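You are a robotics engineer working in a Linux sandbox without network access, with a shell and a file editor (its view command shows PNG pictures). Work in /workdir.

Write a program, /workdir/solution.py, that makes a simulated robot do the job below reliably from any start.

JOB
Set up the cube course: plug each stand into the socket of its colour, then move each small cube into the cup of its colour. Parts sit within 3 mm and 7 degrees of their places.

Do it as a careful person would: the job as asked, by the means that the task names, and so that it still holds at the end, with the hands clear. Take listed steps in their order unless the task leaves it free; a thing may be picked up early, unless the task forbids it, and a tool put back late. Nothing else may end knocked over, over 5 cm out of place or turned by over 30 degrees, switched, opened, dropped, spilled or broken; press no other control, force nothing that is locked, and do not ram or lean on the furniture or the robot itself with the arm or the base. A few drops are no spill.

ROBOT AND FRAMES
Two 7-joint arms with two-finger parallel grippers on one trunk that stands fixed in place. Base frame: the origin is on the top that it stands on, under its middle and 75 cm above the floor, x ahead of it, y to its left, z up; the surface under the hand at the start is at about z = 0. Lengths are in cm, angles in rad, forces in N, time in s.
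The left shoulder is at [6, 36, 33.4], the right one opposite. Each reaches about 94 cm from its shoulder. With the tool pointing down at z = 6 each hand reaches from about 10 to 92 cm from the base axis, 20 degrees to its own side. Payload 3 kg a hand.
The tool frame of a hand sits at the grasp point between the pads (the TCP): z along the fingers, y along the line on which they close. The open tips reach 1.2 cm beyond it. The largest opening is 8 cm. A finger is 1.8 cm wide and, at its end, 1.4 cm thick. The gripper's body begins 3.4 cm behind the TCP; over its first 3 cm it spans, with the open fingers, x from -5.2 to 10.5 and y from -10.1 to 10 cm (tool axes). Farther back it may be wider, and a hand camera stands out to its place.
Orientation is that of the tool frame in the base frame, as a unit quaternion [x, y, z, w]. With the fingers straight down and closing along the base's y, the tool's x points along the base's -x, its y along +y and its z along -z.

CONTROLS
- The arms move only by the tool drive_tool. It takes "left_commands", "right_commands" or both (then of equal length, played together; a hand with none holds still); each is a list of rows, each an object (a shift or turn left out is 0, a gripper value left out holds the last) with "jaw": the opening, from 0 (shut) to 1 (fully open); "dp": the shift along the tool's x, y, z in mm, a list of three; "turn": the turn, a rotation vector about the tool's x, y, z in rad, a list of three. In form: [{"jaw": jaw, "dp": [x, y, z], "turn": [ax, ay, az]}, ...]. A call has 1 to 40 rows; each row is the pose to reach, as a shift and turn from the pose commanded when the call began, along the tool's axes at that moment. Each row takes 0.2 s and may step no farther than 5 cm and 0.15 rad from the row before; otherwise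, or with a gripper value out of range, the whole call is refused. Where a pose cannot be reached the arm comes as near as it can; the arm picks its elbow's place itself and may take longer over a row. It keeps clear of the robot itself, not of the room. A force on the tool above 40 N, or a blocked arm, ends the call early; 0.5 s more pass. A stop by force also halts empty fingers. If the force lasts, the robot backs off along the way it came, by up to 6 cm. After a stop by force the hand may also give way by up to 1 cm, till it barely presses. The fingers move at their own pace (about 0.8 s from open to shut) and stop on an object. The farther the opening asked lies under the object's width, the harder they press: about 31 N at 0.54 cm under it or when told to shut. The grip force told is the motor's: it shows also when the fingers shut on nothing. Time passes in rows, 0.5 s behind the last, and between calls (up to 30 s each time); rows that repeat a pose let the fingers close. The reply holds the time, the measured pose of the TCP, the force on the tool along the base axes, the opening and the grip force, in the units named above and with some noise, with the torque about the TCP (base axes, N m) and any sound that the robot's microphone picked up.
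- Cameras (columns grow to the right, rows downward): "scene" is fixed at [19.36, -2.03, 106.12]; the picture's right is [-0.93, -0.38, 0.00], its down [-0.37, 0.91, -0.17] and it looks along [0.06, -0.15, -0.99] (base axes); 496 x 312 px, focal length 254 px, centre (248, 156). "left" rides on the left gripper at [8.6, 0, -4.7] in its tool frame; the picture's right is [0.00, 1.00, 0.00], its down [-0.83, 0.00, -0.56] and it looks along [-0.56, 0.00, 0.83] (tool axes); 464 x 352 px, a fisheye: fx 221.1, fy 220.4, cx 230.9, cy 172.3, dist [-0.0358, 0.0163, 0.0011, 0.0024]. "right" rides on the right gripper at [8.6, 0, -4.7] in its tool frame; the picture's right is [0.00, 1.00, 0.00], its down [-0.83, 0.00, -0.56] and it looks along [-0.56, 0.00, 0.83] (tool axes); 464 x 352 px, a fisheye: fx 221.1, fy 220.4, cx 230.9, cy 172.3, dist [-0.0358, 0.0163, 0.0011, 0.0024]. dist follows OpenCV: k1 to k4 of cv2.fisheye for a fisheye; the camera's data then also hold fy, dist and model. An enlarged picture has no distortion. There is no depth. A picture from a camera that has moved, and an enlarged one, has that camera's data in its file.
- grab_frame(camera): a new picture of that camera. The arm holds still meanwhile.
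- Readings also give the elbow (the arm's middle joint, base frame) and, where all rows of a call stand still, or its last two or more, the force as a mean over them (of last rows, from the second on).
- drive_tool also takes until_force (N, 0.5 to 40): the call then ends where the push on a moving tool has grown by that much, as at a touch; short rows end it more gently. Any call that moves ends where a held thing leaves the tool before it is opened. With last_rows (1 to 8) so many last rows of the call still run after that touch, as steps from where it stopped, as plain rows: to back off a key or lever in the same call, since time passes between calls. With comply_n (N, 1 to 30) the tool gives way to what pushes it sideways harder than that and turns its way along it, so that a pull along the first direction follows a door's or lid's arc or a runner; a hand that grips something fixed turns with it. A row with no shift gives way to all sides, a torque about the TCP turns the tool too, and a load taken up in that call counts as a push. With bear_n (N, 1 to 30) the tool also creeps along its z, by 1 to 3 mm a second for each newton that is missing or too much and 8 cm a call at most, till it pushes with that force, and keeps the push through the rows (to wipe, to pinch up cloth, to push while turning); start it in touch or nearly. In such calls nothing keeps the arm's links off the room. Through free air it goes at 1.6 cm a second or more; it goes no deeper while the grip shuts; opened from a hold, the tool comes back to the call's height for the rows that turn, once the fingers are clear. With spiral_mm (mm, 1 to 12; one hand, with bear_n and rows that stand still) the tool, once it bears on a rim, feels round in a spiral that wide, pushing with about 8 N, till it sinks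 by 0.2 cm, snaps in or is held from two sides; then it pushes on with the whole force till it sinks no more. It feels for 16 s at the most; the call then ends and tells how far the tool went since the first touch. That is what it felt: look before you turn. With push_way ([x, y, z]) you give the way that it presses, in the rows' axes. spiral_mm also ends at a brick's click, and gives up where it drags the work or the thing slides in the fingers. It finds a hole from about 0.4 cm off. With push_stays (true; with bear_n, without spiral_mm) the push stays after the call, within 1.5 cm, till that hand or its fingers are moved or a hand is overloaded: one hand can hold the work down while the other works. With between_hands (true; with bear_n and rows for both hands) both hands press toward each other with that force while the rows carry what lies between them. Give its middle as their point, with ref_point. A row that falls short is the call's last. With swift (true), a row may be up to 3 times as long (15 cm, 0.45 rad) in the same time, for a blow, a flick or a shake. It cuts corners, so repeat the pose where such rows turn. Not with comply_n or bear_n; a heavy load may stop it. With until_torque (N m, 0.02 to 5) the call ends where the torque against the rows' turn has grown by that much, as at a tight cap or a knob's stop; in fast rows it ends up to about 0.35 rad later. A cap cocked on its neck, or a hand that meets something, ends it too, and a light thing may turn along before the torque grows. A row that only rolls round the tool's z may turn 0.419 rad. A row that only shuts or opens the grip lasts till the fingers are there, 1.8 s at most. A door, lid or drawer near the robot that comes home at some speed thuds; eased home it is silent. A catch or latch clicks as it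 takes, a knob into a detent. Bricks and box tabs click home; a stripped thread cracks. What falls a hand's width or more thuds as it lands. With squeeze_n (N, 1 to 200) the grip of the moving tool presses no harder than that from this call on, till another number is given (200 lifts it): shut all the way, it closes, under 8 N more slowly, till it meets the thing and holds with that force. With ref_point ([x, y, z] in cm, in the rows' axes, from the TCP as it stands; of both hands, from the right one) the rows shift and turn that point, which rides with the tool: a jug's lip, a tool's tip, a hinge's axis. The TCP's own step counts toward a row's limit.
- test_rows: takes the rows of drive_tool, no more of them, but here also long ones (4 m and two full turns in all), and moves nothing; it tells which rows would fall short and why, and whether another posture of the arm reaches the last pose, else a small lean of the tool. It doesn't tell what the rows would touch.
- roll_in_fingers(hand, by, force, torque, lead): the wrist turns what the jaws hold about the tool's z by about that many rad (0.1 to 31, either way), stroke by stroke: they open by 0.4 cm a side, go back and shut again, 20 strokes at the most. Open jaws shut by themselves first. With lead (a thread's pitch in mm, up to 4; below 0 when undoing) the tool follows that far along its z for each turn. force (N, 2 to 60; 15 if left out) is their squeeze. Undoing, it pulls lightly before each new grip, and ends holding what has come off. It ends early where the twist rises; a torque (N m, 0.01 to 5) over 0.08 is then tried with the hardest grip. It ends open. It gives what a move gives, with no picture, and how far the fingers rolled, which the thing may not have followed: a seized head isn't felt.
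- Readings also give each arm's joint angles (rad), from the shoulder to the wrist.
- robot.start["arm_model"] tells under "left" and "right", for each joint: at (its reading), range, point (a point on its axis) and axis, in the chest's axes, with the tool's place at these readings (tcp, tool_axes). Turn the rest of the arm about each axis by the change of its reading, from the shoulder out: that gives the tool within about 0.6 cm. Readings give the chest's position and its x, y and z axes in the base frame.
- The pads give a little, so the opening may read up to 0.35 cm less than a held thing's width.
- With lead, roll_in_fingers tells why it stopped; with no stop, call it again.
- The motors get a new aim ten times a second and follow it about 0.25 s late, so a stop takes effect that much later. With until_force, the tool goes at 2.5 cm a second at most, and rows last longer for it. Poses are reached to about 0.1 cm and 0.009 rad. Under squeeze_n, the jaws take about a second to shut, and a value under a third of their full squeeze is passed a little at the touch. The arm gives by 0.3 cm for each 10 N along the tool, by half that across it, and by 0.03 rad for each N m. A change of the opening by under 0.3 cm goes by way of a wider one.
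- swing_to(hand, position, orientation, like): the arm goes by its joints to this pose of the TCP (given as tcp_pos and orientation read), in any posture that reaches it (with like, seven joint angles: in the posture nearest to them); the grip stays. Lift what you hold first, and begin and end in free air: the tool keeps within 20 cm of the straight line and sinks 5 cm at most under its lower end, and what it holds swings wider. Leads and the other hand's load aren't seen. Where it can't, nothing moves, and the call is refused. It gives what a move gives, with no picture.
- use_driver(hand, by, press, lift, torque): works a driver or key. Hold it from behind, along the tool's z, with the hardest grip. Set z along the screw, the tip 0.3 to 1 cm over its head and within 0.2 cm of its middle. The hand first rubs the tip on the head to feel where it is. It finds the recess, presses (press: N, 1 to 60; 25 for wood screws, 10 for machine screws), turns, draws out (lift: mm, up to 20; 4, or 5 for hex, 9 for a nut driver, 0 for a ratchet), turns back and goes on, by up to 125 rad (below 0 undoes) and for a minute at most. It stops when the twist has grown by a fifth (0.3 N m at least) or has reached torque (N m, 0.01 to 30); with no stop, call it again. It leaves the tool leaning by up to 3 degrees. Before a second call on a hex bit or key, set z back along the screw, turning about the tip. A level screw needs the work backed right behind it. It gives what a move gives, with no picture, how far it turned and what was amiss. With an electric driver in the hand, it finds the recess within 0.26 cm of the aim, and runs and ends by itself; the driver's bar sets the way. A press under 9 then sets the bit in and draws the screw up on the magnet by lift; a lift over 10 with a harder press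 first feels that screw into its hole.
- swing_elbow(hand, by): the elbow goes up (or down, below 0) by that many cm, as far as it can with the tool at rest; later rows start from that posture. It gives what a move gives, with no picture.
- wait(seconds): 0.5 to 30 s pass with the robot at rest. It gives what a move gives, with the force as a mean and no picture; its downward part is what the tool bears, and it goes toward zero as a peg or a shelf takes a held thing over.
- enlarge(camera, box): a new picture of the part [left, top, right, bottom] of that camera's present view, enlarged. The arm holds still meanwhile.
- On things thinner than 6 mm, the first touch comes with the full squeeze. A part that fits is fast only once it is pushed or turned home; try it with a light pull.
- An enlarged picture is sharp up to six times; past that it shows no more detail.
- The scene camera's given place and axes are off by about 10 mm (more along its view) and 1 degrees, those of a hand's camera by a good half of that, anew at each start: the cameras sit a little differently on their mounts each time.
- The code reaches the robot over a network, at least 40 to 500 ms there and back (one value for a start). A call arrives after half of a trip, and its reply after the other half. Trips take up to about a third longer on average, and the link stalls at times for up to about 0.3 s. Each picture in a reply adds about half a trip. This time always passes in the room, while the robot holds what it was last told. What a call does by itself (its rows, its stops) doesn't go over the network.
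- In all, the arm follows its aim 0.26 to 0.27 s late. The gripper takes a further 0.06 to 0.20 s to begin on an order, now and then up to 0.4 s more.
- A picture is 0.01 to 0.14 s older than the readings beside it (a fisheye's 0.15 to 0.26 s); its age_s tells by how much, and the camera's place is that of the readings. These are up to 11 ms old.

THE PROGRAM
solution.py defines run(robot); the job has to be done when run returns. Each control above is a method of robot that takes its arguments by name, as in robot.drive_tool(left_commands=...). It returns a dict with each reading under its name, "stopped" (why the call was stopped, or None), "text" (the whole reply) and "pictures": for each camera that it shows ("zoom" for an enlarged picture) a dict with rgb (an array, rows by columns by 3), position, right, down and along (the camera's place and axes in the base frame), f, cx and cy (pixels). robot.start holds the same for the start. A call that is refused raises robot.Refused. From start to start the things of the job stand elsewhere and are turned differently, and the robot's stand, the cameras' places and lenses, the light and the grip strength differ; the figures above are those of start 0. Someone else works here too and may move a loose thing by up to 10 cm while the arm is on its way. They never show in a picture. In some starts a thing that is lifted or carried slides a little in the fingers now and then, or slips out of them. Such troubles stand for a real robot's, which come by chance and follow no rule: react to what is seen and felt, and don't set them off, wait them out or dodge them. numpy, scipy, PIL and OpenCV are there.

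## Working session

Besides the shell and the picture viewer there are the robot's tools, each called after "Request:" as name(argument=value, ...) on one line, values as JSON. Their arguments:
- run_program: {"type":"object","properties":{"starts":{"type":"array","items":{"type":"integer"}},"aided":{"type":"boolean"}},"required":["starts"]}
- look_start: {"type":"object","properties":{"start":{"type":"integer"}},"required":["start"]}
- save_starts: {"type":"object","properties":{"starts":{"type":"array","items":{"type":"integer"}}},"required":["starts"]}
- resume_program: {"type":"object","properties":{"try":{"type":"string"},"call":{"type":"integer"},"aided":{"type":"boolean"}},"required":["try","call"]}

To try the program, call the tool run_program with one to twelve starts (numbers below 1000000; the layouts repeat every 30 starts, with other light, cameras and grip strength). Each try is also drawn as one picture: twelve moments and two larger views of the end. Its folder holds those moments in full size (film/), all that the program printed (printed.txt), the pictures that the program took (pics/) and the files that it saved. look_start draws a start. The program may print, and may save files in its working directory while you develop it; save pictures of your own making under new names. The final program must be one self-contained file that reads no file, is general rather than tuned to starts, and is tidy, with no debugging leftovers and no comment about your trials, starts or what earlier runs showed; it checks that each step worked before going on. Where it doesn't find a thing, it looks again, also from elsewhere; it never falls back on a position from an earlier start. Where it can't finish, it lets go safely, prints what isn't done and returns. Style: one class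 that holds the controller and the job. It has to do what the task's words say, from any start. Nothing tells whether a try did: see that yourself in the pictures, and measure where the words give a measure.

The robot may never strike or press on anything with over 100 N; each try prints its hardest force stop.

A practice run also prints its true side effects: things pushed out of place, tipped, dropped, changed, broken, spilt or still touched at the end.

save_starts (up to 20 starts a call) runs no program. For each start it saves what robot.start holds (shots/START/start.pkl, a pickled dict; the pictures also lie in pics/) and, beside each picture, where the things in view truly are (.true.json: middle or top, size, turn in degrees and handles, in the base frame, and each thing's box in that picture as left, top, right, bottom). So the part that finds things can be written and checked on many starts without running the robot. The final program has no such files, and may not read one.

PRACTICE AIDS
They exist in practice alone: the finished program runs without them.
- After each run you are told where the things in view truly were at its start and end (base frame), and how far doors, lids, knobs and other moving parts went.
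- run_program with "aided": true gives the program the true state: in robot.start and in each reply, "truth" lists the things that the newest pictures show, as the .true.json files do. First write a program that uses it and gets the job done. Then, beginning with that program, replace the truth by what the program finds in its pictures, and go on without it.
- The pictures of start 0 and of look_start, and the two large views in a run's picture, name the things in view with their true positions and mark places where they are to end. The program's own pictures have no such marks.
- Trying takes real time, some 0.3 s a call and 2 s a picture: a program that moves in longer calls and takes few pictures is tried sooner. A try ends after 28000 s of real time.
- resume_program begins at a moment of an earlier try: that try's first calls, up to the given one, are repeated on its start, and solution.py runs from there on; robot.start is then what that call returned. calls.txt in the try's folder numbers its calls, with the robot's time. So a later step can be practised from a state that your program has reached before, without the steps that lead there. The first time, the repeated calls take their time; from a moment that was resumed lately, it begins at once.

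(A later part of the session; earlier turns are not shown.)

View /workdir/runs/002_start1/pics/000_scene.png

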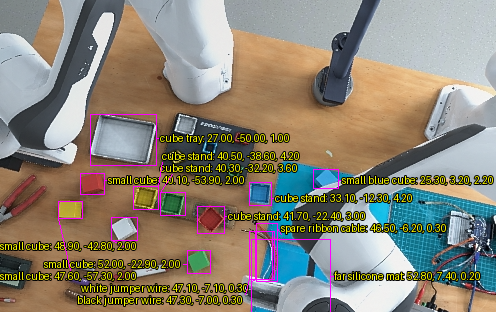

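```bash
cd /workdir; mkdir -p v; cat > mont.py <<'E'
import pickle,sys,numpy as np,cv2
def load(s): return pickle.load(open(f'shots/{s}/start.pkl','rb'))
for g in range(5):
    ims=[]
    for s in range(g*6,g*6+6):
        im=load(s)['pictures']['scene']['rgb'][:,:,::-1].copy()
        im=cv2.resize(im,None,fx=1.8,fy=1.8,interpolation=cv2.INTER_CUBIC)
        cv2.putText(im,str(s),(5,25),0,1,(0,255,255),2)
        ims.append(im)
    h=max(i.shape[0] for i in ims);w=max(i.shape[1] for i in ims)
    ims=[cv2.copyMakeBorder(i,0,h-i.shape[0],0,w-i.shape[1],0) for i in ims]
    cv2.imwrite(f'v/m{g}.png',np.vstack([np.hstack(ims[i:i+2]) for i in (0,2,4)]))
E
python3 mont.py; python3 - <<'E'
import json,pickle,numpy as np
for s in range(30):
    d=pickle.load(open(f'/workdir/shots/{s}/start.pkl','rb'))
    T={}
    for c in ('scene','left','right'):
        for t in json.load(open(f'/workdir/shots/{s}/pics/000_{c}.true.json'))['things']:
            T[(t['name'],tuple(t['centre']))]=t
    p=d['pictures']['scene']
    print('==',s,d['left_tcp_pos'],d['right_tcp_pos'],'cam',p['position'],p['f'],p['rgb'].shape, d['chest position'])
    for k,t in T.items():
        if 'cube' in k[0] or 'board' in k[0] or 'socket' in k[0] and 'jumper' not in k[0]: print('   ',k[0],t['centre'],t.get('size'),t.get('yaw'),t.get('foot_top_z'))
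    print('    others:',[k[0] for k in T if 'cube' not in k[0]])
E
```

```text
== 0 [48.5, 0.88, 29.76] [37.5, -53.27, 27.65] cam [ 19.36  -2.03 106.12] 253.9 (312, 496, 3) [0.0, -0.0, 33.4]
    small cube [42.9, -37.3, 2.0] [4.0, 4.0, 4.0] -158.0 [0.0, 4.0]
    cube stand [37.4, -10.7, 3.0] [4.7, 4.7, 4.8] 1.0 [0.6, 5.4]
    small cube [46.8, -18.5, 2.0] [4.0, 4.0, 4.0] 68.0 [0.0, 4.0]
    cube stand [37.5, -17.1, 4.8] [4.7, 4.7, 8.4] -89.0 [0.6, 9.0]
    small blue cube [29.9, 8.7, 2.2] [4.0, 4.0, 4.0] 92.0 [0.2, 4.2]
    cube stand [37.6, -23.5, 3.6] [4.7, 4.7, 6.0] -179.0 [0.6, 6.6]
    small cube [50.7, -48.8, 2.0] [4.0, 4.0, 4.0] 84.0 [0.0, 4.0]
    cube stand [37.7, -29.9, 4.2] [4.7, 4.7, 7.2] 1.0 [0.6, 7.8]
    small cube [48.2, -9.9, 2.0] [4.0, 4.0, 4.0] 15.0 [0.0, 4.0]
    others: ['parts scale', 'white jumper wire', 'black jumper wire', 'spare ribbon cable', 'pliers', 'four-way jumper socket', 'four-way jumper plug']
== 1 [51.99, -1.84, 30.91] [37.59, -55.68, 30.29] cam [ 45.45 -13.33 107.25] 415.6 (312, 496, 3) [-0.0, -0.0, 33.4]
    small cube [48.9, -42.8, 2.0] [4.0, 4.0, 4.0] 135.0 [0.0, 4.0]
    cube stand [41.7, -22.4, 3.0] [4.7, 4.7, 4.8] 152.0 [0.6, 5.4]
    small cube [40.1, -53.9, 2.0] [4.0, 4.0, 4.0] 119.0 [0.0, 4.0]
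    cube stand [33.1, -12.3, 4.2] [4.7, 4.7, 8.4] 7.0 [0.0, 8.4]
    small blue cube [25.3, 3.2, 2.2] [4.0, 4.0, 4.0] -125.0 [0.2, 4.2]
    cube stand [40.3, -32.2, 3.6] [4.7, 4.7, 6.0] -178.0 [0.6, 6.6]
    small cube [52.0, -22.9, 2.0] [4.0, 4.0, 4.0] -51.0 [0.0, 4.0]
    cube stand [40.5, -38.6, 4.2] [4.7, 4.7, 7.2] 2.0 [0.6, 7.8]
    small cube [47.6, -57.3, 2.0] [4.0, 4.0, 4.0] 103.0 [0.0, 4.0]
    cube tray [27.0, -50.0, 1.0] [15.0, 11.0, 2.0] -86.0 [0.0, 2.0]
    others: ['four-way jumper socket', 'spare ribbon cable', 'white jumper wire', 'black jumper wire', 'far silicone mat', 'four-way jumper plug']
== 2 [55.07, -10.05, 32.05] [41.13, -47.47, 34.62] cam [  8.61 -14.04  99.31] 362.8 (312, 496, 3) [-0.01, -0.01, 33.39]
    small cube [48.9, -40.8, 2.0] [4.0, 4.0, 4.0] -15.0 [0.0, 4.0]
    cube stand [44.4, -7.1, 1.8] [4.7, 4.7, 4.8] -25.0 [-1.4, 5.1]
    small cube [53.3, -33.5, 2.0] [4.0, 4.0, 4.0] 33.0 [0.0, 4.0]
    cube stand [43.5, -21.3, 4.8] [4.7, 4.7, 8.4] -90.0 [0.6, 9.0]
    small blue cube [27.5, -5.0, 2.2] [4.0, 4.0, 4.0] 142.0 [0.2, 4.2]
    cube stand [43.5, -27.7, 3.6] [4.7, 4.7, 6.0] 180.0 [0.6, 6.6]
    small cube [53.1, -8.8, 2.0] [4.0, 4.0, 4.0] 162.0 [0.0, 4.0]
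    cube stand [43.5, -34.1, 4.2] [4.7, 4.7, 7.2] 0.0 [0.6, 7.8]
    small cube [51.4, -49.0, 2.0] [4.0, 4.0, 4.0] 132.0 [0.0, 4.0]
    cube tray [32.0, -45.0, 1.0] [15.0, 11.0, 2.0] -86.0 [0.0, 2.0]
    others: ['white jumper wire', 'black jumper wire', 'spare ribbon cable', 'four-way jumper socket', 'link wire', 'stand holder']
== 3 [53.16, -3.99, 29.46] [40.16, -56.46, 27.51] cam [ 15.09 -17.3  105.93] 400.7 (312, 496, 3) [0.01, -0.0, 33.4]
    small cube [51.4, -50.5, 2.0] [4.0, 4.0, 4.0] 89.0 [0.0, 4.0]
    cube stand [42.6, -13.3, 3.0] [4.7, 4.7, 4.8] -1.0 [0.6, 5.4]
    small cube [50.3, -41.7, 2.0] [4.0, 4.0, 4.0] 177.0 [0.0, 4.0]
    cube stand [42.5, -19.7, 4.8] [4.7, 4.7, 8.4] -91.0 [0.6, 9.0]
    small blue cube [33.8, 9.5, 2.3] [4.0, 4.0, 4.0] -47.0 [0.2, 4.4]
    cube stand [42.3, -26.1, 3.6] [4.7, 4.7, 6.0] 179.0 [0.6, 6.6]
    small cube [51.6, -28.6, 2.0] [4.0, 4.0, 4.0] -107.0 [0.0, 4.0]
    cube stand [42.2, -32.5, 4.2] [4.7, 4.7, 7.2] -1.0 [0.6, 7.8]
    small cube [59.6, -45.3, 2.0] [4.0, 4.0, 4.0] 5.0 [0.0, 4.0]
    cube tray [32.0, -45.0, 1.0] [15.0, 11.0, 2.0] -86.0 [0.0, 2.0]
    others: ['white jumper wire', 'parts scale', 'black jumper wire', 'spare ribbon cable', 'four-way jumper socket', 'four-way jumper plug']
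== 4 [55.75, -4.87, 26.0] [37.16, -49.66, 32.67] cam [ 46.56 -27.6  105.36] 312.6 (312, 496, 3) [-0.0, -0.01, 33.41]
    small cube [49.0, -51.8, 2.0] [4.0, 4.0, 4.0] -43.0 [0.0, 4.0]
    cube stand [38.5, -9.9, 3.0] [4.7, 4.7, 4.8] 0.0 [0.6, 5.4]
    small cube [48.2, -12.0, 2.0] [4.0, 4.0, 4.0] -152.0 [0.0, 4.0]
    cube stand [38.5, -16.3, 4.8] [4.7, 4.7, 8.4] -90.0 [0.6, 9.0]
    small blue cube [35.0, 4.6, 2.2] [4.0, 4.0, 4.0] -96.0 [0.2, 4.2]
    cube stand [38.5, -22.7, 3.6] [4.7, 4.7, 6.0] -180.0 [0.6, 6.6]
    small cube [41.3, -48.1, 2.0] [4.0, 4.0, 4.0] -25.0 [0.0, 4.0]
    cube stand [38.5, -29.1, 4.2] [4.7, 4.7, 7.2] 0.0 [0.6, 7.8]
    small cube [45.5, -37.0, 2.0] [4.0, 4.0, 4.0] 135.0 [0.0, 4.0]
    others: ['four-way jumper socket', 'white jumper wire', 'black jumper wire', 'link wire', 'spare ribbon cable', 'jumper pin', 'jumper pin']
== 5 [60.61, -7.79, 28.54] [41.62, -47.45, 34.69] cam [ 42.54 -18.92 101.78] 326.3 (312, 496, 3) [0.02, 0.0, 33.4]
    small cube [52.6, -19.9, 2.0] [4.0, 4.0, 4.0] 100.0 [0.0, 4.0]
    cube stand [43.8, -5.6, 2.4] [4.7, 4.7, 4.8] -80.0 [0.0, 4.8]
    small cube [44.0, -44.6, 2.0] [4.0, 4.0, 4.0] -48.0 [0.0, 4.0]
    cube stand [43.5, -16.3, 4.8] [4.7, 4.7, 8.4] -90.0 [0.6, 9.0]
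    small blue cube [33.4, 3.3, 2.2] [4.0, 4.0, 4.0] 66.0 [0.2, 4.3]
    cube stand [43.5, -22.7, 3.6] [4.7, 4.7, 6.0] -180.0 [0.6, 6.6]
    small cube [59.4, -39.7, 2.0] [4.0, 4.0, 4.0] -112.0 [0.0, 4.0]
    cube stand [43.5, -29.1, 4.2] [4.7, 4.7, 7.2] 0.0 [0.6, 7.8]
    small cube [61.7, -12.5, 2.0] [4.0, 4.0, 4.0] 61.0 [0.0, 4.0]
    others: ['link wire', 'four-way jumper socket', 'white jumper wire', 'black jumper wire', 'jumper pin', 'spare ribbon cable', 'four-way jumper plug']
== 6 [54.17, -3.85, 28.59] [37.86, -42.25, 34.33] cam [ 57.75 -41.98 102.81] 263.4 (312, 496, 3) [0.01, 0.01, 33.4]
    small cube [53.4, -55.8, 2.0] [4.0, 4.0, 4.0] -59.0 [0.0, 4.0]
    cube stand [34.8, -13.6, 1.7] [4.7, 4.7, 4.8] 91.0 [-1.5, 4.9]
    small cube [45.3, -50.6, 2.0] [4.0, 4.0, 4.0] 80.0 [0.0, 4.0]
    cube stand [39.7, -21.7, 4.8] [4.7, 4.7, 8.4] -89.0 [0.6, 9.0]
    small blue cube [23.5, -0.1, 2.2] [4.0, 4.0, 4.0] -138.0 [0.2, 4.2]
    cube stand [39.8, -28.1, 3.6] [4.7, 4.7, 6.0] -179.0 [0.6, 6.6]
    small cube [51.2, -12.1, 2.0] [4.0, 4.0, 4.0] -167.0 [0.0, 4.0]
    cube stand [39.9, -34.5, 4.2] [4.7, 4.7, 7.2] 1.0 [0.6, 7.8]
    small cube [50.4, -43.1, 2.0] [4.0, 4.0, 4.0] -28.0 [0.0, 4.0]
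    others: ['four-way jumper socket', 'white jumper wire', 'black jumper wire', 'spare ribbon cable', 'jumper pin', 'four-way jumper plug', 'far silicone mat']
== 7 [53.33, -4.81, 32.93] [36.68, -48.5, 27.96] cam [ 13.17   4.77 104.02] 281.2 (312, 496, 3) [-0.0, 0.0, 33.39]
    small cube [52.9, -50.2, 2.0] [4.0, 4.0, 4.0] -27.0 [0.0, 4.0]
    cube stand [38.5, -9.9, 3.0] [4.7, 4.7, 4.8] 0.0 [0.6, 5.4]
    small cube [51.6, -39.2, 2.0] [4.0, 4.0, 4.0] -83.0 [0.0, 4.0]
    cube stand [38.5, -16.3, 4.8] [4.7, 4.7, 8.4] -90.0 [0.6, 9.0]
    small blue cube [35.1, 3.5, 2.2] [4.0, 4.0, 4.0] 87.0 [0.2, 4.3]
    cube stand [38.5, -22.7, 3.6] [4.7, 4.7, 6.0] -180.0 [0.6, 6.6]
    small cube [49.2, -31.4, 2.0] [4.0, 4.0, 4.0] 10.0 [0.0, 4.0]
    cube stand [38.5, -29.1, 4.2] [4.7, 4.7, 7.2] 0.0 [0.6, 7.8]
    small cube [42.5, -37.3, 2.0] [4.0, 4.0, 4.0] -154.0 [0.0, 4.0]
    cube tray [27.0, -40.0, 1.0] [15.0, 11.0, 2.0] -86.0 [0.0, 2.0]
    others: ['parts scale', 'pliers', 'four-way jumper socket', 'white jumper wire', 'black jumper wire', 'spare ribbon cable']
== 8 [55.1, -9.94, 27.18] [38.19, -40.64, 25.27] cam [ 35.27  -6.24 103.65] 423.7 (312, 496, 3) [0.0, 0.01, 33.4]
    small cube [51.8, -18.1, 2.0] [4.0, 4.0, 4.0] 137.0 [0.0, 4.0]
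    cube stand [36.2, -13.5, 3.0] [4.7, 4.7, 4.8] 0.0 [0.6, 5.4]
    small cube [51.0, -44.1, 2.0] [4.0, 4.0, 4.0] -63.0 [0.0, 4.0]
    cube stand [36.2, -19.9, 4.8] [4.7, 4.7, 8.4] -90.0 [0.6, 9.0]
    small blue cube [33.9, -2.6, 2.3] [4.0, 4.0, 4.0] -173.0 [0.2, 4.3]
    cube stand [36.2, -26.3, 3.6] [4.7, 4.7, 6.0] 180.0 [0.6, 6.6]
    small cube [50.3, -52.6, 2.0] [4.0, 4.0, 4.0] -2.0 [0.0, 4.0]
    cube stand [36.1, -32.7, 4.2] [4.7, 4.7, 7.2] 0.0 [0.6, 7.8]
    small cube [43.7, -36.5, 2.0] [4.0, 4.0, 4.0] 7.0 [0.0, 4.0]
    cube tray [27.0, -45.0, 1.0] [15.0, 11.0, 2.0] -86.0 [0.0, 2.0]
    others: ['four-way jumper socket', 'white jumper wire', 'black jumper wire', 'spare ribbon cable', 'jumper pin', 'link wire']
== 9 [52.12, -1.05, 25.55] [35.61, -48.4, 27.82] cam [ 34.71 -10.04 110.8 ] 419.8 (312, 496, 3) [-0.0, -0.0, 33.4]
    small cube [48.3, -43.6, 2.0] [4.0, 4.0, 4.0] 5.0 [0.0, 4.0]
    cube stand [37.5, -10.6, 2.4] [4.7, 4.7, 4.8] 159.0 [0.0, 4.8]
    small cube [49.2, -31.3, 2.0] [4.0, 4.0, 4.0] -46.0 [0.0, 4.0]
    cube stand [38.5, -21.3, 4.8] [4.7, 4.7, 8.4] -90.0 [0.6, 9.0]
    small blue cube [25.9, 15.0, 2.2] [4.0, 4.0, 4.0] 82.0 [0.2, 4.2]
    cube stand [38.5, -27.7, 3.6] [4.7, 4.7, 6.0] -180.0 [0.6, 6.6]
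    small cube [41.5, -43.8, 2.0] [4.0, 4.0, 4.0] -2.0 [0.0, 4.0]
    cube stand [38.5, -34.1, 4.2] [4.7, 4.7, 7.2] 0.0 [0.6, 7.8]
    small cube [46.2, -50.4, 2.0] [4.0, 4.0, 4.0] 39.0 [0.0, 4.0]
    cube tray [27.0, -45.0, 1.0] [15.0, 11.0, 2.0] -86.0 [0.0, 2.0]
    others: ['four-way jumper socket', 'white jumper wire', 'black jumper wire', 'spare ribbon cable', 'jumper pin', 'far silicone mat']
== 10 [58.1, -2.52, 29.7] [34.16, -42.51, 33.0] cam [ 41.46 -15.78 115.61] 389.4 (312, 496, 3) [-0.0, 0.01, 33.4]
    small cube [52.6, -25.6, 2.0] [4.0, 4.0, 4.0] -47.0 [0.0, 4.0]
    cube stand [41.0, -9.1, 2.4] [4.7, 4.7, 4.8] -116.0 [0.0, 4.8]
    small cube [59.2, -53.3, 2.0] [4.0, 4.0, 4.0] 98.0 [0.0, 4.0]
    cube stand [43.5, -21.3, 4.8] [4.7, 4.7, 8.4] -90.0 [0.6, 9.0]
    small blue cube [42.5, 19.4, 2.3] [4.0, 4.0, 4.0] 58.0 [0.2, 4.4]
    cube stand [43.5, -27.7, 3.6] [4.7, 4.7, 6.0] -180.0 [0.6, 6.6]
    small cube [47.5, -42.7, 2.0] [4.0, 4.0, 4.0] 133.0 [0.0, 4.0]
    cube stand [43.5, -34.1, 4.2] [4.7, 4.7, 7.2] 0.0 [0.6, 7.8]
    small cube [50.8, -50.1, 2.0] [4.0, 4.0, 4.0] -83.0 [0.0, 4.0]
    cube tray [32.0, -45.0, 1.0] [15.0, 11.0, 2.0] -86.0 [0.0, 2.0]
    others: ['four-way jumper socket', 'white jumper wire', 'black jumper wire', 'spare ribbon cable', 'four-way jumper plug', 'far silicone mat']
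== 11 [61.31, -0.35, 27.47] [46.16, -48.79, 29.34] cam [ 45.93 -10.05 103.82] 413.8 (312, 496, 3) [0.0, 0.0, 33.42]
    small cube [52.8, -47.0, 2.0] [4.0, 4.0, 4.0] 1.0 [0.0, 4.0]
    cube stand [35.6, -2.3, 2.0] [4.7, 4.7, 4.8] 80.0 [-1.0, 4.9]
    small cube [48.1, -18.2, 2.0] [4.0, 4.0, 4.0] -160.0 [0.0, 4.0]
    cube stand [37.9, -17.0, 4.8] [4.7, 4.7, 8.4] -88.0 [0.6, 9.0]
    small blue cube [33.6, 4.3, 2.2] [4.0, 4.0, 4.0] -171.0 [0.2, 4.2]
    cube stand [38.1, -23.4, 3.6] [4.7, 4.7, 6.0] -178.0 [0.6, 6.6]
    small cube [41.5, -44.8, 2.0] [4.0, 4.0, 4.0] -61.0 [0.0, 4.0]
    cube stand [38.2, -29.8, 4.2] [4.7, 4.7, 7.2] 2.0 [0.6, 7.8]
    small cube [48.7, -33.5, 2.0] [4.0, 4.0, 4.0] -163.0 [0.0, 4.0]
    mini breadboard [78.1, 4.5, 0.7] [4.8, 4.6, 1.3] -99.0 [0.0, 1.3]
    others: ['four-way jumper socket', 'link wire', 'black jumper wire', 'white jumper wire', 'spare ribbon cable', 'pliers', 'mini breadboard']
== 12 [51.08, -5.3, 33.6] [40.38, -56.88, 32.13] cam [ 53.42 -34.83 100.25] 318.5 (312, 496, 3) [-0.01, -0.01, 33.41]
    small cube [43.7, -53.6, 2.0] [4.0, 4.0, 4.0] -149.0 [0.0, 4.0]
    cube stand [45.3, -14.4, 3.0] [4.7, 4.7, 4.8] -2.0 [0.6, 5.4]
    small cube [56.1, -44.0, 2.0] [4.0, 4.0, 4.0] 95.0 [0.0, 4.0]
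    cube stand [45.1, -20.8, 4.8] [4.7, 4.7, 8.4] -92.0 [0.6, 9.0]
    small blue cube [38.3, -0.1, 2.2] [4.0, 4.0, 4.0] -20.0 [0.2, 4.2]
    cube stand [44.9, -27.2, 3.6] [4.7, 4.7, 6.0] 178.0 [0.6, 6.6]
    small cube [54.4, -50.5, 2.0] [4.0, 4.0, 4.0] -89.0 [0.0, 4.0]
    cube stand [44.7, -33.6, 4.2] [4.7, 4.7, 7.2] -2.0 [0.6, 7.8]
    small cube [54.8, -16.8, 2.0] [4.0, 4.0, 4.0] 37.0 [0.0, 4.0]
    cube tray [32.0, -45.0, 1.0] [15.0, 11.0, 2.0] -86.0 [0.0, 2.0]
    others: ['parts scale', 'white jumper wire', 'black jumper wire', 'spare ribbon cable', 'four-way jumper plug', 'four-way jumper socket']
== 13 [66.16, -1.43, 27.77] [38.76, -54.99, 29.45] cam [  9.7    0.58 102.13] 284.1 (312, 496, 3) [0.01, -0.0, 33.39]
    small cube [47.0, -44.9, 2.0] [4.0, 4.0, 4.0] -108.0 [0.0, 4.0]
    cube stand [41.4, -3.9, 1.8] [4.7, 4.7, 4.8] -177.0 [-1.4, 5.1]
    small cube [50.2, -28.4, 2.0] [4.0, 4.0, 4.0] 26.0 [0.0, 4.0]
    cube stand [38.2, -17.0, 4.8] [4.7, 4.7, 8.4] -89.0 [0.6, 9.0]
    small blue cube [24.9, -0.2, 2.2] [4.0, 4.0, 4.0] -173.0 [0.2, 4.3]
    cube stand [38.3, -23.4, 3.6] [4.7, 4.7, 6.0] -179.0 [0.6, 6.6]
    small cube [38.7, -36.9, 2.0] [4.0, 4.0, 4.0] 175.0 [0.0, 4.0]
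    cube stand [38.4, -29.8, 4.2] [4.7, 4.7, 7.2] 1.0 [0.6, 7.8]
    small cube [48.5, -13.0, 2.0] [4.0, 4.0, 4.0] -25.0 [0.0, 4.0]
    mini breadboard [78.1, 4.5, 0.7] [4.8, 4.6, 1.3] -99.0 [0.0, 1.3]
    half-size breadboard [77.5, 12.8, 0.9] [5.5, 8.4, 1.7] -51.0 [0.0, 1.7]
    double breadboard [73.2, -18.4, 1.5] [16.5, 11.1, 3.1] -75.0 [0.0, 3.1]
    others: ['link wire', 'four-way jumper socket', 'mini breadboard', 'parts scale', 'pliers', 'half-size breadboard', 'double breadboard']
== 14 [62.22, -2.42, 32.77] [35.85, -51.36, 30.18] cam [ 11.13 -17.7  105.18] 396.0 (312, 496, 3) [0.01, -0.01, 33.41]
    small cube [56.9, -48.3, 2.0] [4.0, 4.0, 4.0] -79.0 [0.0, 4.0]
    cube stand [36.1, -6.5, 2.4] [4.7, 4.7, 4.8] 3.0 [0.0, 4.8]
    small cube [46.2, -4.7, 2.0] [4.0, 4.0, 4.0] 162.0 [0.0, 4.0]
    cube stand [37.9, -16.5, 4.8] [4.7, 4.7, 8.4] -90.0 [0.6, 9.0]
    small blue cube [36.2, 4.2, 2.3] [4.0, 4.0, 4.0] -64.0 [0.2, 4.3]
    cube stand [37.8, -22.9, 3.6] [4.7, 4.7, 6.0] 180.0 [0.6, 6.6]
    small cube [41.2, -45.2, 2.0] [4.0, 4.0, 4.0] -38.0 [0.0, 4.0]
    cube stand [37.8, -29.3, 4.2] [4.7, 4.7, 7.2] 0.0 [0.6, 7.8]
    small cube [49.4, -42.3, 2.0] [4.0, 4.0, 4.0] -62.0 [0.0, 4.0]
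    cube tray [27.0, -40.0, 1.0] [15.0, 11.0, 2.0] -86.0 [0.0, 2.0]
    others: ['parts scale', 'link wire', 'four-way jumper socket', 'pliers', 'white jumper wire', 'black jumper wire']
== 15 [48.41, -2.79, 28.15] [44.01, -49.03, 32.85] cam [ 20.1  -10.22 111.65] 428.6 (312, 496, 3) [0.0, -0.0, 33.41]
    small cube [45.7, -48.6, 2.0] [4.0, 4.0, 4.0] 20.0 [0.0, 4.0]
    cube stand [33.5, -2.2, 2.4] [4.7, 4.7, 4.8] -7.0 [0.0, 4.8]
    small cube [54.3, -50.9, 2.0] [4.0, 4.0, 4.0] -167.0 [0.0, 4.0]
    cube stand [42.7, -14.3, 4.8] [4.7, 4.7, 8.4] -89.0 [0.6, 9.0]
    small blue cube [30.1, 15.8, 2.2] [4.0, 4.0, 4.0] 94.0 [0.2, 4.2]
    cube stand [42.8, -20.7, 3.6] [4.7, 4.7, 6.0] -179.0 [0.6, 6.6]
    small cube [43.3, -38.2, 2.0] [4.0, 4.0, 4.0] -132.0 [0.0, 4.0]
    cube stand [42.8, -27.1, 4.2] [4.7, 4.7, 7.2] 1.0 [0.6, 7.8]
    small cube [52.1, -36.3, 2.0] [4.0, 4.0, 4.0] 79.0 [0.0, 4.0]
    cube tray [32.0, -40.0, 1.0] [15.0, 11.0, 2.0] -86.0 [0.0, 2.0]
    others: ['four-way jumper plug', 'white jumper wire', 'black jumper wire', 'spare ribbon cable', 'four-way jumper socket', 'stand holder']
== 16 [57.86, -3.6, 28.32] [41.82, -51.25, 25.45] cam [ 47.35 -28.12 103.88] 297.5 (312, 496, 3) [0.01, -0.01, 33.41]
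    small cube [37.2, -40.3, 2.0] [4.0, 4.0, 4.0] 177.0 [0.0, 4.0]
    cube stand [38.9, -10.3, 3.0] [4.7, 4.7, 4.8] -3.0 [0.6, 5.4]
    small cube [48.1, -36.4, 2.0] [4.0, 4.0, 4.0] 154.0 [0.0, 4.0]
    cube stand [38.6, -16.7, 4.8] [4.7, 4.7, 8.4] -93.0 [0.6, 9.0]
    small blue cube [30.2, 3.1, 2.2] [4.0, 4.0, 4.0] 67.0 [0.2, 4.3]
    cube stand [38.2, -23.1, 3.6] [4.7, 4.7, 6.0] 177.0 [0.6, 6.6]
    small cube [46.1, -9.7, 2.0] [4.0, 4.0, 4.0] 114.0 [0.0, 4.0]
    cube stand [37.8, -29.5, 4.2] [4.7, 4.7, 7.2] -3.0 [0.6, 7.8]
    small cube [49.1, -51.0, 2.0] [4.0, 4.0, 4.0] -44.0 [0.0, 4.0]
    others: ['pliers', 'four-way jumper socket', 'link wire', 'parts scale', 'white jumper wire', 'black jumper wire', 'spare ribbon cable']
== 17 [54.0, -9.57, 31.37] [39.04, -54.67, 30.39] cam [ 26.09 -26.75 101.56] 326.6 (312, 496, 3) [0.01, -0.01, 33.4]
    small cube [48.0, -46.0, 2.0] [4.0, 4.0, 4.0] 59.0 [0.0, 4.0]
    cube stand [37.4, -8.5, 3.0] [4.7, 4.7, 4.8] -3.0 [0.6, 5.4]
    small cube [48.4, -10.2, 2.0] [4.0, 4.0, 4.0] 19.0 [0.0, 4.0]
    cube stand [37.0, -14.9, 4.8] [4.7, 4.7, 8.4] -93.0 [0.6, 9.0]
    small blue cube [31.2, 1.9, 2.3] [4.0, 4.0, 4.0] -112.0 [0.2, 4.4]
    cube stand [36.7, -21.3, 3.6] [4.7, 4.7, 6.0] 177.0 [0.6, 6.6]
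    small cube [42.6, -38.7, 2.0] [4.0, 4.0, 4.0] 108.0 [0.0, 4.0]
    cube stand [36.3, -27.7, 4.2] [4.7, 4.7, 7.2] -3.0 [0.6, 7.8]
    small cube [47.4, -22.3, 2.0] [4.0, 4.0, 4.0] 123.0 [0.0, 4.0]
    others: ['pliers', 'parts scale', 'link wire', 'four-way jumper socket', 'white jumper wire', 'black jumper wire', 'spare ribbon cable']
== 18 [55.12, -9.86, 24.02] [41.81, -53.28, 28.26] cam [ 42.05 -25.61 111.35] 254.4 (312, 496, 3) [-0.02, -0.01, 33.4]
    small cube [51.7, -47.9, 2.0] [4.0, 4.0, 4.0] -56.0 [0.0, 4.0]
    cube stand [36.5, -11.7, 2.4] [4.7, 4.7, 4.8] 142.0 [0.0, 4.8]
    small cube [40.6, -44.0, 2.0] [4.0, 4.0, 4.0] 21.0 [0.0, 4.0]
    cube stand [41.9, -22.0, 4.8] [4.7, 4.7, 8.4] -97.0 [0.6, 9.0]
    small blue cube [34.2, 2.1, 2.2] [4.0, 4.0, 4.0] 20.0 [0.2, 4.2]
    cube stand [41.1, -28.3, 3.6] [4.7, 4.7, 6.0] 173.0 [0.6, 6.6]
    small cube [63.8, -53.5, 2.0] [4.0, 4.0, 4.0] -90.0 [0.0, 4.0]
    cube stand [40.2, -34.7, 4.2] [4.7, 4.7, 7.2] -7.0 [0.6, 7.8]
    small cube [45.7, -54.8, 2.0] [4.0, 4.0, 4.0] -93.0 [0.0, 4.0]
    others: ['four-way jumper socket', 'white jumper wire', 'black jumper wire', 'spare ribbon cable', 'jumper pin', 'link wire', 'jumper pin']
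== 19 [54.93, -10.93, 28.06] [42.76, -50.04, 34.69] cam [ 58.78 -32.85 109.84] 268.1 (312, 496, 3) [0.01, 0.0, 33.4]
    small cube [66.3, -47.7, 2.0] [4.0, 4.0, 4.0] 26.0 [0.0, 4.0]
    cube stand [39.9, -9.7, 3.0] [4.7, 4.7, 4.8] -5.0 [0.6, 5.4]
    small cube [39.0, -43.4, 2.0] [4.0, 4.0, 4.0] 82.0 [0.0, 4.0]
    cube stand [39.3, -16.0, 4.8] [4.7, 4.7, 8.4] -95.0 [0.6, 9.0]
    small blue cube [16.7, 5.0, 2.2] [4.0, 4.0, 4.0] -152.0 [0.2, 4.2]
    cube stand [38.6, -22.4, 3.6] [4.7, 4.7, 6.0] 175.0 [0.6, 6.6]
    small cube [50.6, -52.3, 2.0] [4.0, 4.0, 4.0] 22.0 [0.0, 4.0]
    cube stand [38.0, -28.8, 4.2] [4.7, 4.7, 7.2] -5.0 [0.6, 7.8]
    small cube [49.3, -30.6, 2.0] [4.0, 4.0, 4.0] 131.0 [0.0, 4.0]
    others: ['link wire', 'marker pen', 'jumper pin', 'four-way jumper socket', 'white jumper wire', 'black jumper wire', 'spare ribbon cable']
== 20 [64.99, -1.87, 24.65] [32.55, -45.32, 29.31] cam [ 25.62 -22.29 104.28] 395.8 (312, 496, 3) [0.0, 0.01, 33.4]
    small cube [47.4, -17.7, 2.0] [4.0, 4.0, 4.0] -168.0 [0.0, 4.0]
    cube stand [46.0, -4.5, 1.7] [4.7, 4.7, 4.8] -86.0 [-1.5, 4.9]
    small cube [53.0, -10.6, 2.0] [4.0, 4.0, 4.0] -107.0 [0.0, 4.0]
    cube stand [38.5, -16.3, 4.8] [4.7, 4.7, 8.4] -90.0 [0.6, 9.0]
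    small blue cube [28.5, 3.0, 2.2] [4.0, 4.0, 4.0] 27.0 [0.2, 4.3]
    cube stand [38.5, -22.7, 3.6] [4.7, 4.7, 6.0] -180.0 [0.6, 6.6]
    small cube [55.0, -47.3, 2.0] [4.0, 4.0, 4.0] 102.0 [0.0, 4.0]
    cube stand [38.5, -29.1, 4.2] [4.7, 4.7, 7.2] 0.0 [0.6, 7.8]
    small cube [42.1, -38.3, 2.0] [4.0, 4.0, 4.0] 18.0 [0.0, 4.0]
    mini breadboard [78.1, 4.5, 0.7] [4.8, 4.6, 1.3] -99.0 [0.0, 1.3]
    cube tray [27.0, -40.0, 1.0] [15.0, 11.0, 2.0] -86.0 [0.0, 2.0]
    double breadboard [73.2, -18.4, 1.5] [16.5, 11.1, 3.1] -75.0 [0.0, 3.1]
    others: ['link wire', 'jumper socket', 'four-way jumper socket', 'mini breadboard', 'double breadboard', 'black jumper wire']
== 21 [55.68, -5.87, 26.1] [45.01, -51.02, 34.69] cam [ 18.48  16.92 106.95] 324.3 (312, 496, 3) [0.01, -0.02, 33.4]
    small cube [53.7, -48.3, 2.0] [4.0, 4.0, 4.0] -94.0 [0.0, 4.0]
    cube stand [38.2, -9.4, 3.0] [4.7, 4.7, 4.8] 2.0 [0.6, 5.4]
    small cube [50.2, -37.2, 2.0] [4.0, 4.0, 4.0] 73.0 [0.0, 4.0]
    cube stand [38.5, -15.8, 4.8] [4.7, 4.7, 8.4] -88.0 [0.6, 9.0]
    small blue cube [30.1, 15.7, 2.3] [4.0, 4.0, 4.0] 140.0 [0.2, 4.4]
    cube stand [38.7, -22.2, 3.6] [4.7, 4.7, 6.0] -178.0 [0.6, 6.6]
    small cube [46.5, -21.1, 2.0] [4.0, 4.0, 4.0] 130.0 [0.0, 4.0]
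    cube stand [38.9, -28.6, 4.2] [4.7, 4.7, 7.2] 2.0 [0.6, 7.8]
    small cube [39.9, -44.3, 2.0] [4.0, 4.0, 4.0] 102.0 [0.0, 4.0]
    others: ['four-way jumper socket', 'white jumper wire', 'black jumper wire', 'link wire', 'spare ribbon cable', 'jumper pin', 'jumper pin']
== 22 [51.61, -10.33, 33.0] [43.41, -46.52, 34.67] cam [  2.37   0.25 104.  ] 307.4 (312, 496, 3) [0.02, -0.0, 33.4]
    small cube [50.6, -52.5, 2.0] [4.0, 4.0, 4.0] -104.0 [0.0, 4.0]
    cube stand [31.9, -2.1, 2.4] [4.7, 4.7, 4.8] 116.0 [0.0, 4.8]
    small cube [49.2, -33.1, 2.0] [4.0, 4.0, 4.0] 27.0 [0.0, 4.0]
    cube stand [39.8, -16.6, 4.8] [4.7, 4.7, 8.4] -96.0 [0.6, 9.0]
    small blue cube [25.3, 9.2, 2.3] [4.0, 4.0, 4.0] -169.0 [0.2, 4.4]
    cube stand [39.2, -23.0, 3.6] [4.7, 4.7, 6.0] 174.0 [0.6, 6.6]
    small cube [50.9, -44.4, 2.0] [4.0, 4.0, 4.0] -80.0 [0.0, 4.0]
    cube stand [38.5, -29.3, 4.2] [4.7, 4.7, 7.2] -6.0 [0.6, 7.8]
    small cube [53.6, -6.8, 2.0] [4.0, 4.0, 4.0] 74.0 [0.0, 4.0]
    others: ['white jumper wire', 'black jumper wire', 'spare ribbon cable', 'four-way jumper plug', 'stand holder', 'four-way jumper socket', 'link wire']
== 23 [52.99, -6.88, 32.24] [36.67, -54.52, 26.56] cam [ 16.63   2.07 105.91] 281.4 (312, 496, 3) [-0.01, -0.0, 33.4]
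    small cube [38.1, -40.9, 2.0] [4.0, 4.0, 4.0] 70.0 [0.0, 4.0]
    cube stand [40.6, -14.9, 3.0] [4.7, 4.7, 4.8] -1.0 [0.6, 5.4]
    small cube [48.4, -17.2, 2.0] [4.0, 4.0, 4.0] 7.0 [0.0, 4.0]
    cube stand [40.4, -21.3, 4.8] [4.7, 4.7, 8.4] -91.0 [0.6, 9.0]
    small blue cube [26.6, -0.2, 2.2] [4.0, 4.0, 4.0] 80.0 [0.2, 4.2]
    cube stand [40.2, -27.7, 3.6] [4.7, 4.7, 6.0] 179.0 [0.6, 6.6]
    small cube [49.2, -46.4, 2.0] [4.0, 4.0, 4.0] 143.0 [0.0, 4.0]
    cube stand [40.1, -34.1, 4.2] [4.7, 4.7, 7.2] -1.0 [0.6, 7.8]
    small cube [63.4, -51.6, 2.0] [4.0, 4.0, 4.0] 82.0 [0.0, 4.0]
    cube tray [27.0, -45.0, 1.0] [15.0, 11.0, 2.0] -86.0 [0.0, 2.0]
    others: ['parts scale', 'pliers', 'four-way jumper socket', 'white jumper wire', 'black jumper wire', 'spare ribbon cable']
== 24 [63.06, -1.85, 32.56] [42.34, -52.13, 23.78] cam [ 15.32   4.93 104.71] 242.7 (312, 496, 3) [-0.01, -0.01, 33.41]
    small cube [50.7, -9.5, 2.0] [4.0, 4.0, 4.0] 153.0 [0.0, 4.0]
    cube stand [40.4, -9.4, 3.0] [4.7, 4.7, 4.8] 0.0 [0.6, 5.4]
    small cube [44.0, -50.5, 2.0] [4.0, 4.0, 4.0] 147.0 [0.0, 4.0]
    cube stand [40.4, -15.8, 4.8] [4.7, 4.7, 8.4] -90.0 [0.6, 9.0]
    small blue cube [19.2, -0.4, 2.2] [4.0, 4.0, 4.0] 27.0 [0.2, 4.2]
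    cube stand [40.4, -22.2, 3.6] [4.7, 4.7, 6.0] -180.0 [0.6, 6.6]
    small cube [62.5, -47.3, 2.0] [4.0, 4.0, 4.0] -58.0 [0.0, 4.0]
    cube stand [40.5, -28.6, 4.2] [4.7, 4.7, 7.2] 0.0 [0.6, 7.8]
    small cube [48.7, -31.3, 2.0] [4.0, 4.0, 4.0] -61.0 [0.0, 4.0]
    cube tray [27.0, -40.0, 1.0] [15.0, 11.0, 2.0] -86.0 [0.0, 2.0]
    others: ['pliers', 'parts scale', 'penlight cell', 'link wire', 'cell tester', 'jumper socket']
== 25 [55.76, -4.88, 27.14] [34.29, -49.06, 32.46] cam [ 54.4  -26.   109.66] 317.9 (312, 496, 3) [-0.01, 0.0, 33.41]
    small cube [46.8, -25.3, 2.0] [4.0, 4.0, 4.0] -179.0 [0.0, 4.0]
    cube stand [38.5, -9.8, 3.0] [4.7, 4.7, 4.8] 5.0 [0.6, 5.4]
    small cube [38.0, -46.8, 2.0] [4.0, 4.0, 4.0] -32.0 [0.0, 4.0]
    cube stand [39.0, -16.2, 4.8] [4.7, 4.7, 8.4] -85.0 [0.6, 9.0]
    small blue cube [37.6, 24.8, 2.3] [4.0, 4.0, 4.0] 60.0 [0.2, 4.4]
    cube stand [39.5, -22.6, 3.6] [4.7, 4.7, 6.0] -175.0 [0.6, 6.6]
    small cube [51.9, -48.6, 2.0] [4.0, 4.0, 4.0] -178.0 [0.0, 4.0]
    cube stand [40.0, -28.9, 4.2] [4.7, 4.7, 7.2] 5.0 [0.6, 7.8]
    small cube [48.0, -41.7, 2.0] [4.0, 4.0, 4.0] -42.0 [0.0, 4.0]
    others: ['four-way jumper socket', 'white jumper wire', 'black jumper wire', 'link wire', 'spare ribbon cable', 'jumper pin', 'jumper pin']
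== 26 [55.4, -8.05, 24.66] [36.6, -53.59, 33.24] cam [ 51.57 -44.97 100.88] 264.5 (312, 496, 3) [0.01, -0.0, 33.4]
    small cube [53.6, -47.5, 2.0] [4.0, 4.0, 4.0] 64.0 [0.0, 4.0]
    cube stand [40.3, -6.0, 2.4] [4.7, 4.7, 4.8] 177.0 [0.0, 4.8]
    small cube [37.8, -43.5, 2.0] [4.0, 4.0, 4.0] 87.0 [0.0, 4.0]
    cube stand [38.3, -16.1, 4.8] [4.7, 4.7, 8.4] -88.0 [0.6, 9.0]
    small blue cube [16.4, 1.2, 2.3] [4.0, 4.0, 4.0] -134.0 [0.2, 4.3]
    cube stand [38.5, -22.4, 3.6] [4.7, 4.7, 6.0] -178.0 [0.6, 6.6]
    small cube [47.4, -8.5, 2.0] [4.0, 4.0, 4.0] -134.0 [0.0, 4.0]
    cube stand [38.8, -28.8, 4.2] [4.7, 4.7, 7.2] 2.0 [0.6, 7.8]
    small cube [45.0, -41.8, 2.0] [4.0, 4.0, 4.0] 79.0 [0.0, 4.0]
    others: ['link wire', 'four-way jumper socket', 'white jumper wire', 'black jumper wire', 'jumper pin', 'spare ribbon cable', 'jumper pin']
== 27 [59.85, -6.48, 30.77] [46.26, -48.72, 30.0] cam [ 18.38 -13.47 105.99] 428.6 (312, 496, 3) [0.0, 0.01, 33.41]
    small cube [50.9, -25.7, 2.0] [4.0, 4.0, 4.0] -177.0 [0.0, 4.0]
    cube stand [43.5, -9.9, 3.0] [4.7, 4.7, 4.8] 0.0 [0.6, 5.4]
    small cube [48.3, -38.0, 2.0] [4.0, 4.0, 4.0] 44.0 [0.0, 4.0]
    cube stand [43.5, -16.3, 4.8] [4.7, 4.7, 8.4] -90.0 [0.6, 9.0]
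    small blue cube [22.7, 4.3, 2.2] [4.0, 4.0, 4.0] 72.0 [0.2, 4.2]
    cube stand [43.5, -22.7, 3.6] [4.7, 4.7, 6.0] -180.0 [0.6, 6.6]
    small cube [49.7, -47.3, 2.0] [4.0, 4.0, 4.0] -177.0 [0.0, 4.0]
    cube stand [43.5, -29.1, 4.2] [4.7, 4.7, 7.2] 0.0 [0.6, 7.8]
    small cube [53.5, -10.4, 2.0] [4.0, 4.0, 4.0] -122.0 [0.0, 4.0]
    others: ['four-way jumper socket', 'white jumper wire', 'black jumper wire', 'link wire', 'jumper pin', 'pliers', 'spare ribbon cable']
== 28 [48.39, -3.66, 30.83] [39.83, -54.1, 29.25] cam [ 10.43  -5.33 105.02] 240.8 (312, 496, 3) [-0.02, 0.01, 33.4]
    small cube [63.3, -47.1, 2.0] [4.0, 4.0, 4.0] 47.0 [0.0, 4.0]
    cube stand [36.8, -4.9, 2.4] [4.7, 4.7, 4.8] -14.0 [0.0, 4.8]
    small cube [39.2, -48.6, 2.0] [4.0, 4.0, 4.0] -154.0 [0.0, 4.0]
    cube stand [38.9, -16.3, 4.8] [4.7, 4.7, 8.4] -90.0 [0.6, 9.0]
    small blue cube [24.7, 2.4, 2.3] [4.0, 4.0, 4.0] -140.0 [0.2, 4.3]
    cube stand [38.9, -22.7, 3.6] [4.7, 4.7, 6.0] -180.0 [0.6, 6.6]
    small cube [46.4, -13.8, 2.0] [4.0, 4.0, 4.0] 176.0 [0.0, 4.0]
    cube stand [38.9, -29.1, 4.2] [4.7, 4.7, 7.2] 0.0 [0.6, 7.8]
    small cube [46.2, -38.3, 2.0] [4.0, 4.0, 4.0] -114.0 [0.0, 4.0]
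    others: ['pliers', 'white jumper wire', 'black jumper wire', 'spare ribbon cable', 'parts scale', 'four-way jumper plug', 'four-way jumper socket']
== 29 [54.98, -10.43, 30.49] [40.64, -52.84, 33.69] cam [  8.17  -8.65 106.72] 428.6 (312, 496, 3) [-0.03, -0.0, 33.41]
    small cube [52.5, -31.1, 2.0] [4.0, 4.0, 4.0] 97.0 [0.0, 4.0]
    cube stand [41.5, -9.4, 2.4] [4.7, 4.7, 4.8] 81.0 [0.0, 4.8]
    small cube [48.4, -47.0, 2.0] [4.0, 4.0, 4.0] 144.0 [0.0, 4.0]
    cube stand [43.5, -21.3, 4.8] [4.7, 4.7, 8.4] -90.0 [0.6, 9.0]
    small blue cube [30.4, 11.1, 2.2] [4.0, 4.0, 4.0] -57.0 [0.2, 4.2]
    cube stand [43.5, -27.7, 3.6] [4.7, 4.7, 6.0] -180.0 [0.6, 6.6]
    small cube [51.6, -55.3, 2.0] [4.0, 4.0, 4.0] 29.0 [0.0, 4.0]
    cube stand [43.5, -34.1, 4.2] [4.7, 4.7, 7.2] 0.0 [0.6, 7.8]
    small cube [56.5, -15.9, 2.0] [4.0, 4.0, 4.0] -115.0 [0.0, 4.0]
    cube tray [32.0, -45.0, 1.0] [15.0, 11.0, 2.0] -86.0 [0.0, 2.0]
    others: ['white jumper wire', 'black jumper wire', 'spare ribbon cable', 'four-way jumper socket', 'four-way jumper plug', 'stand holder']
```

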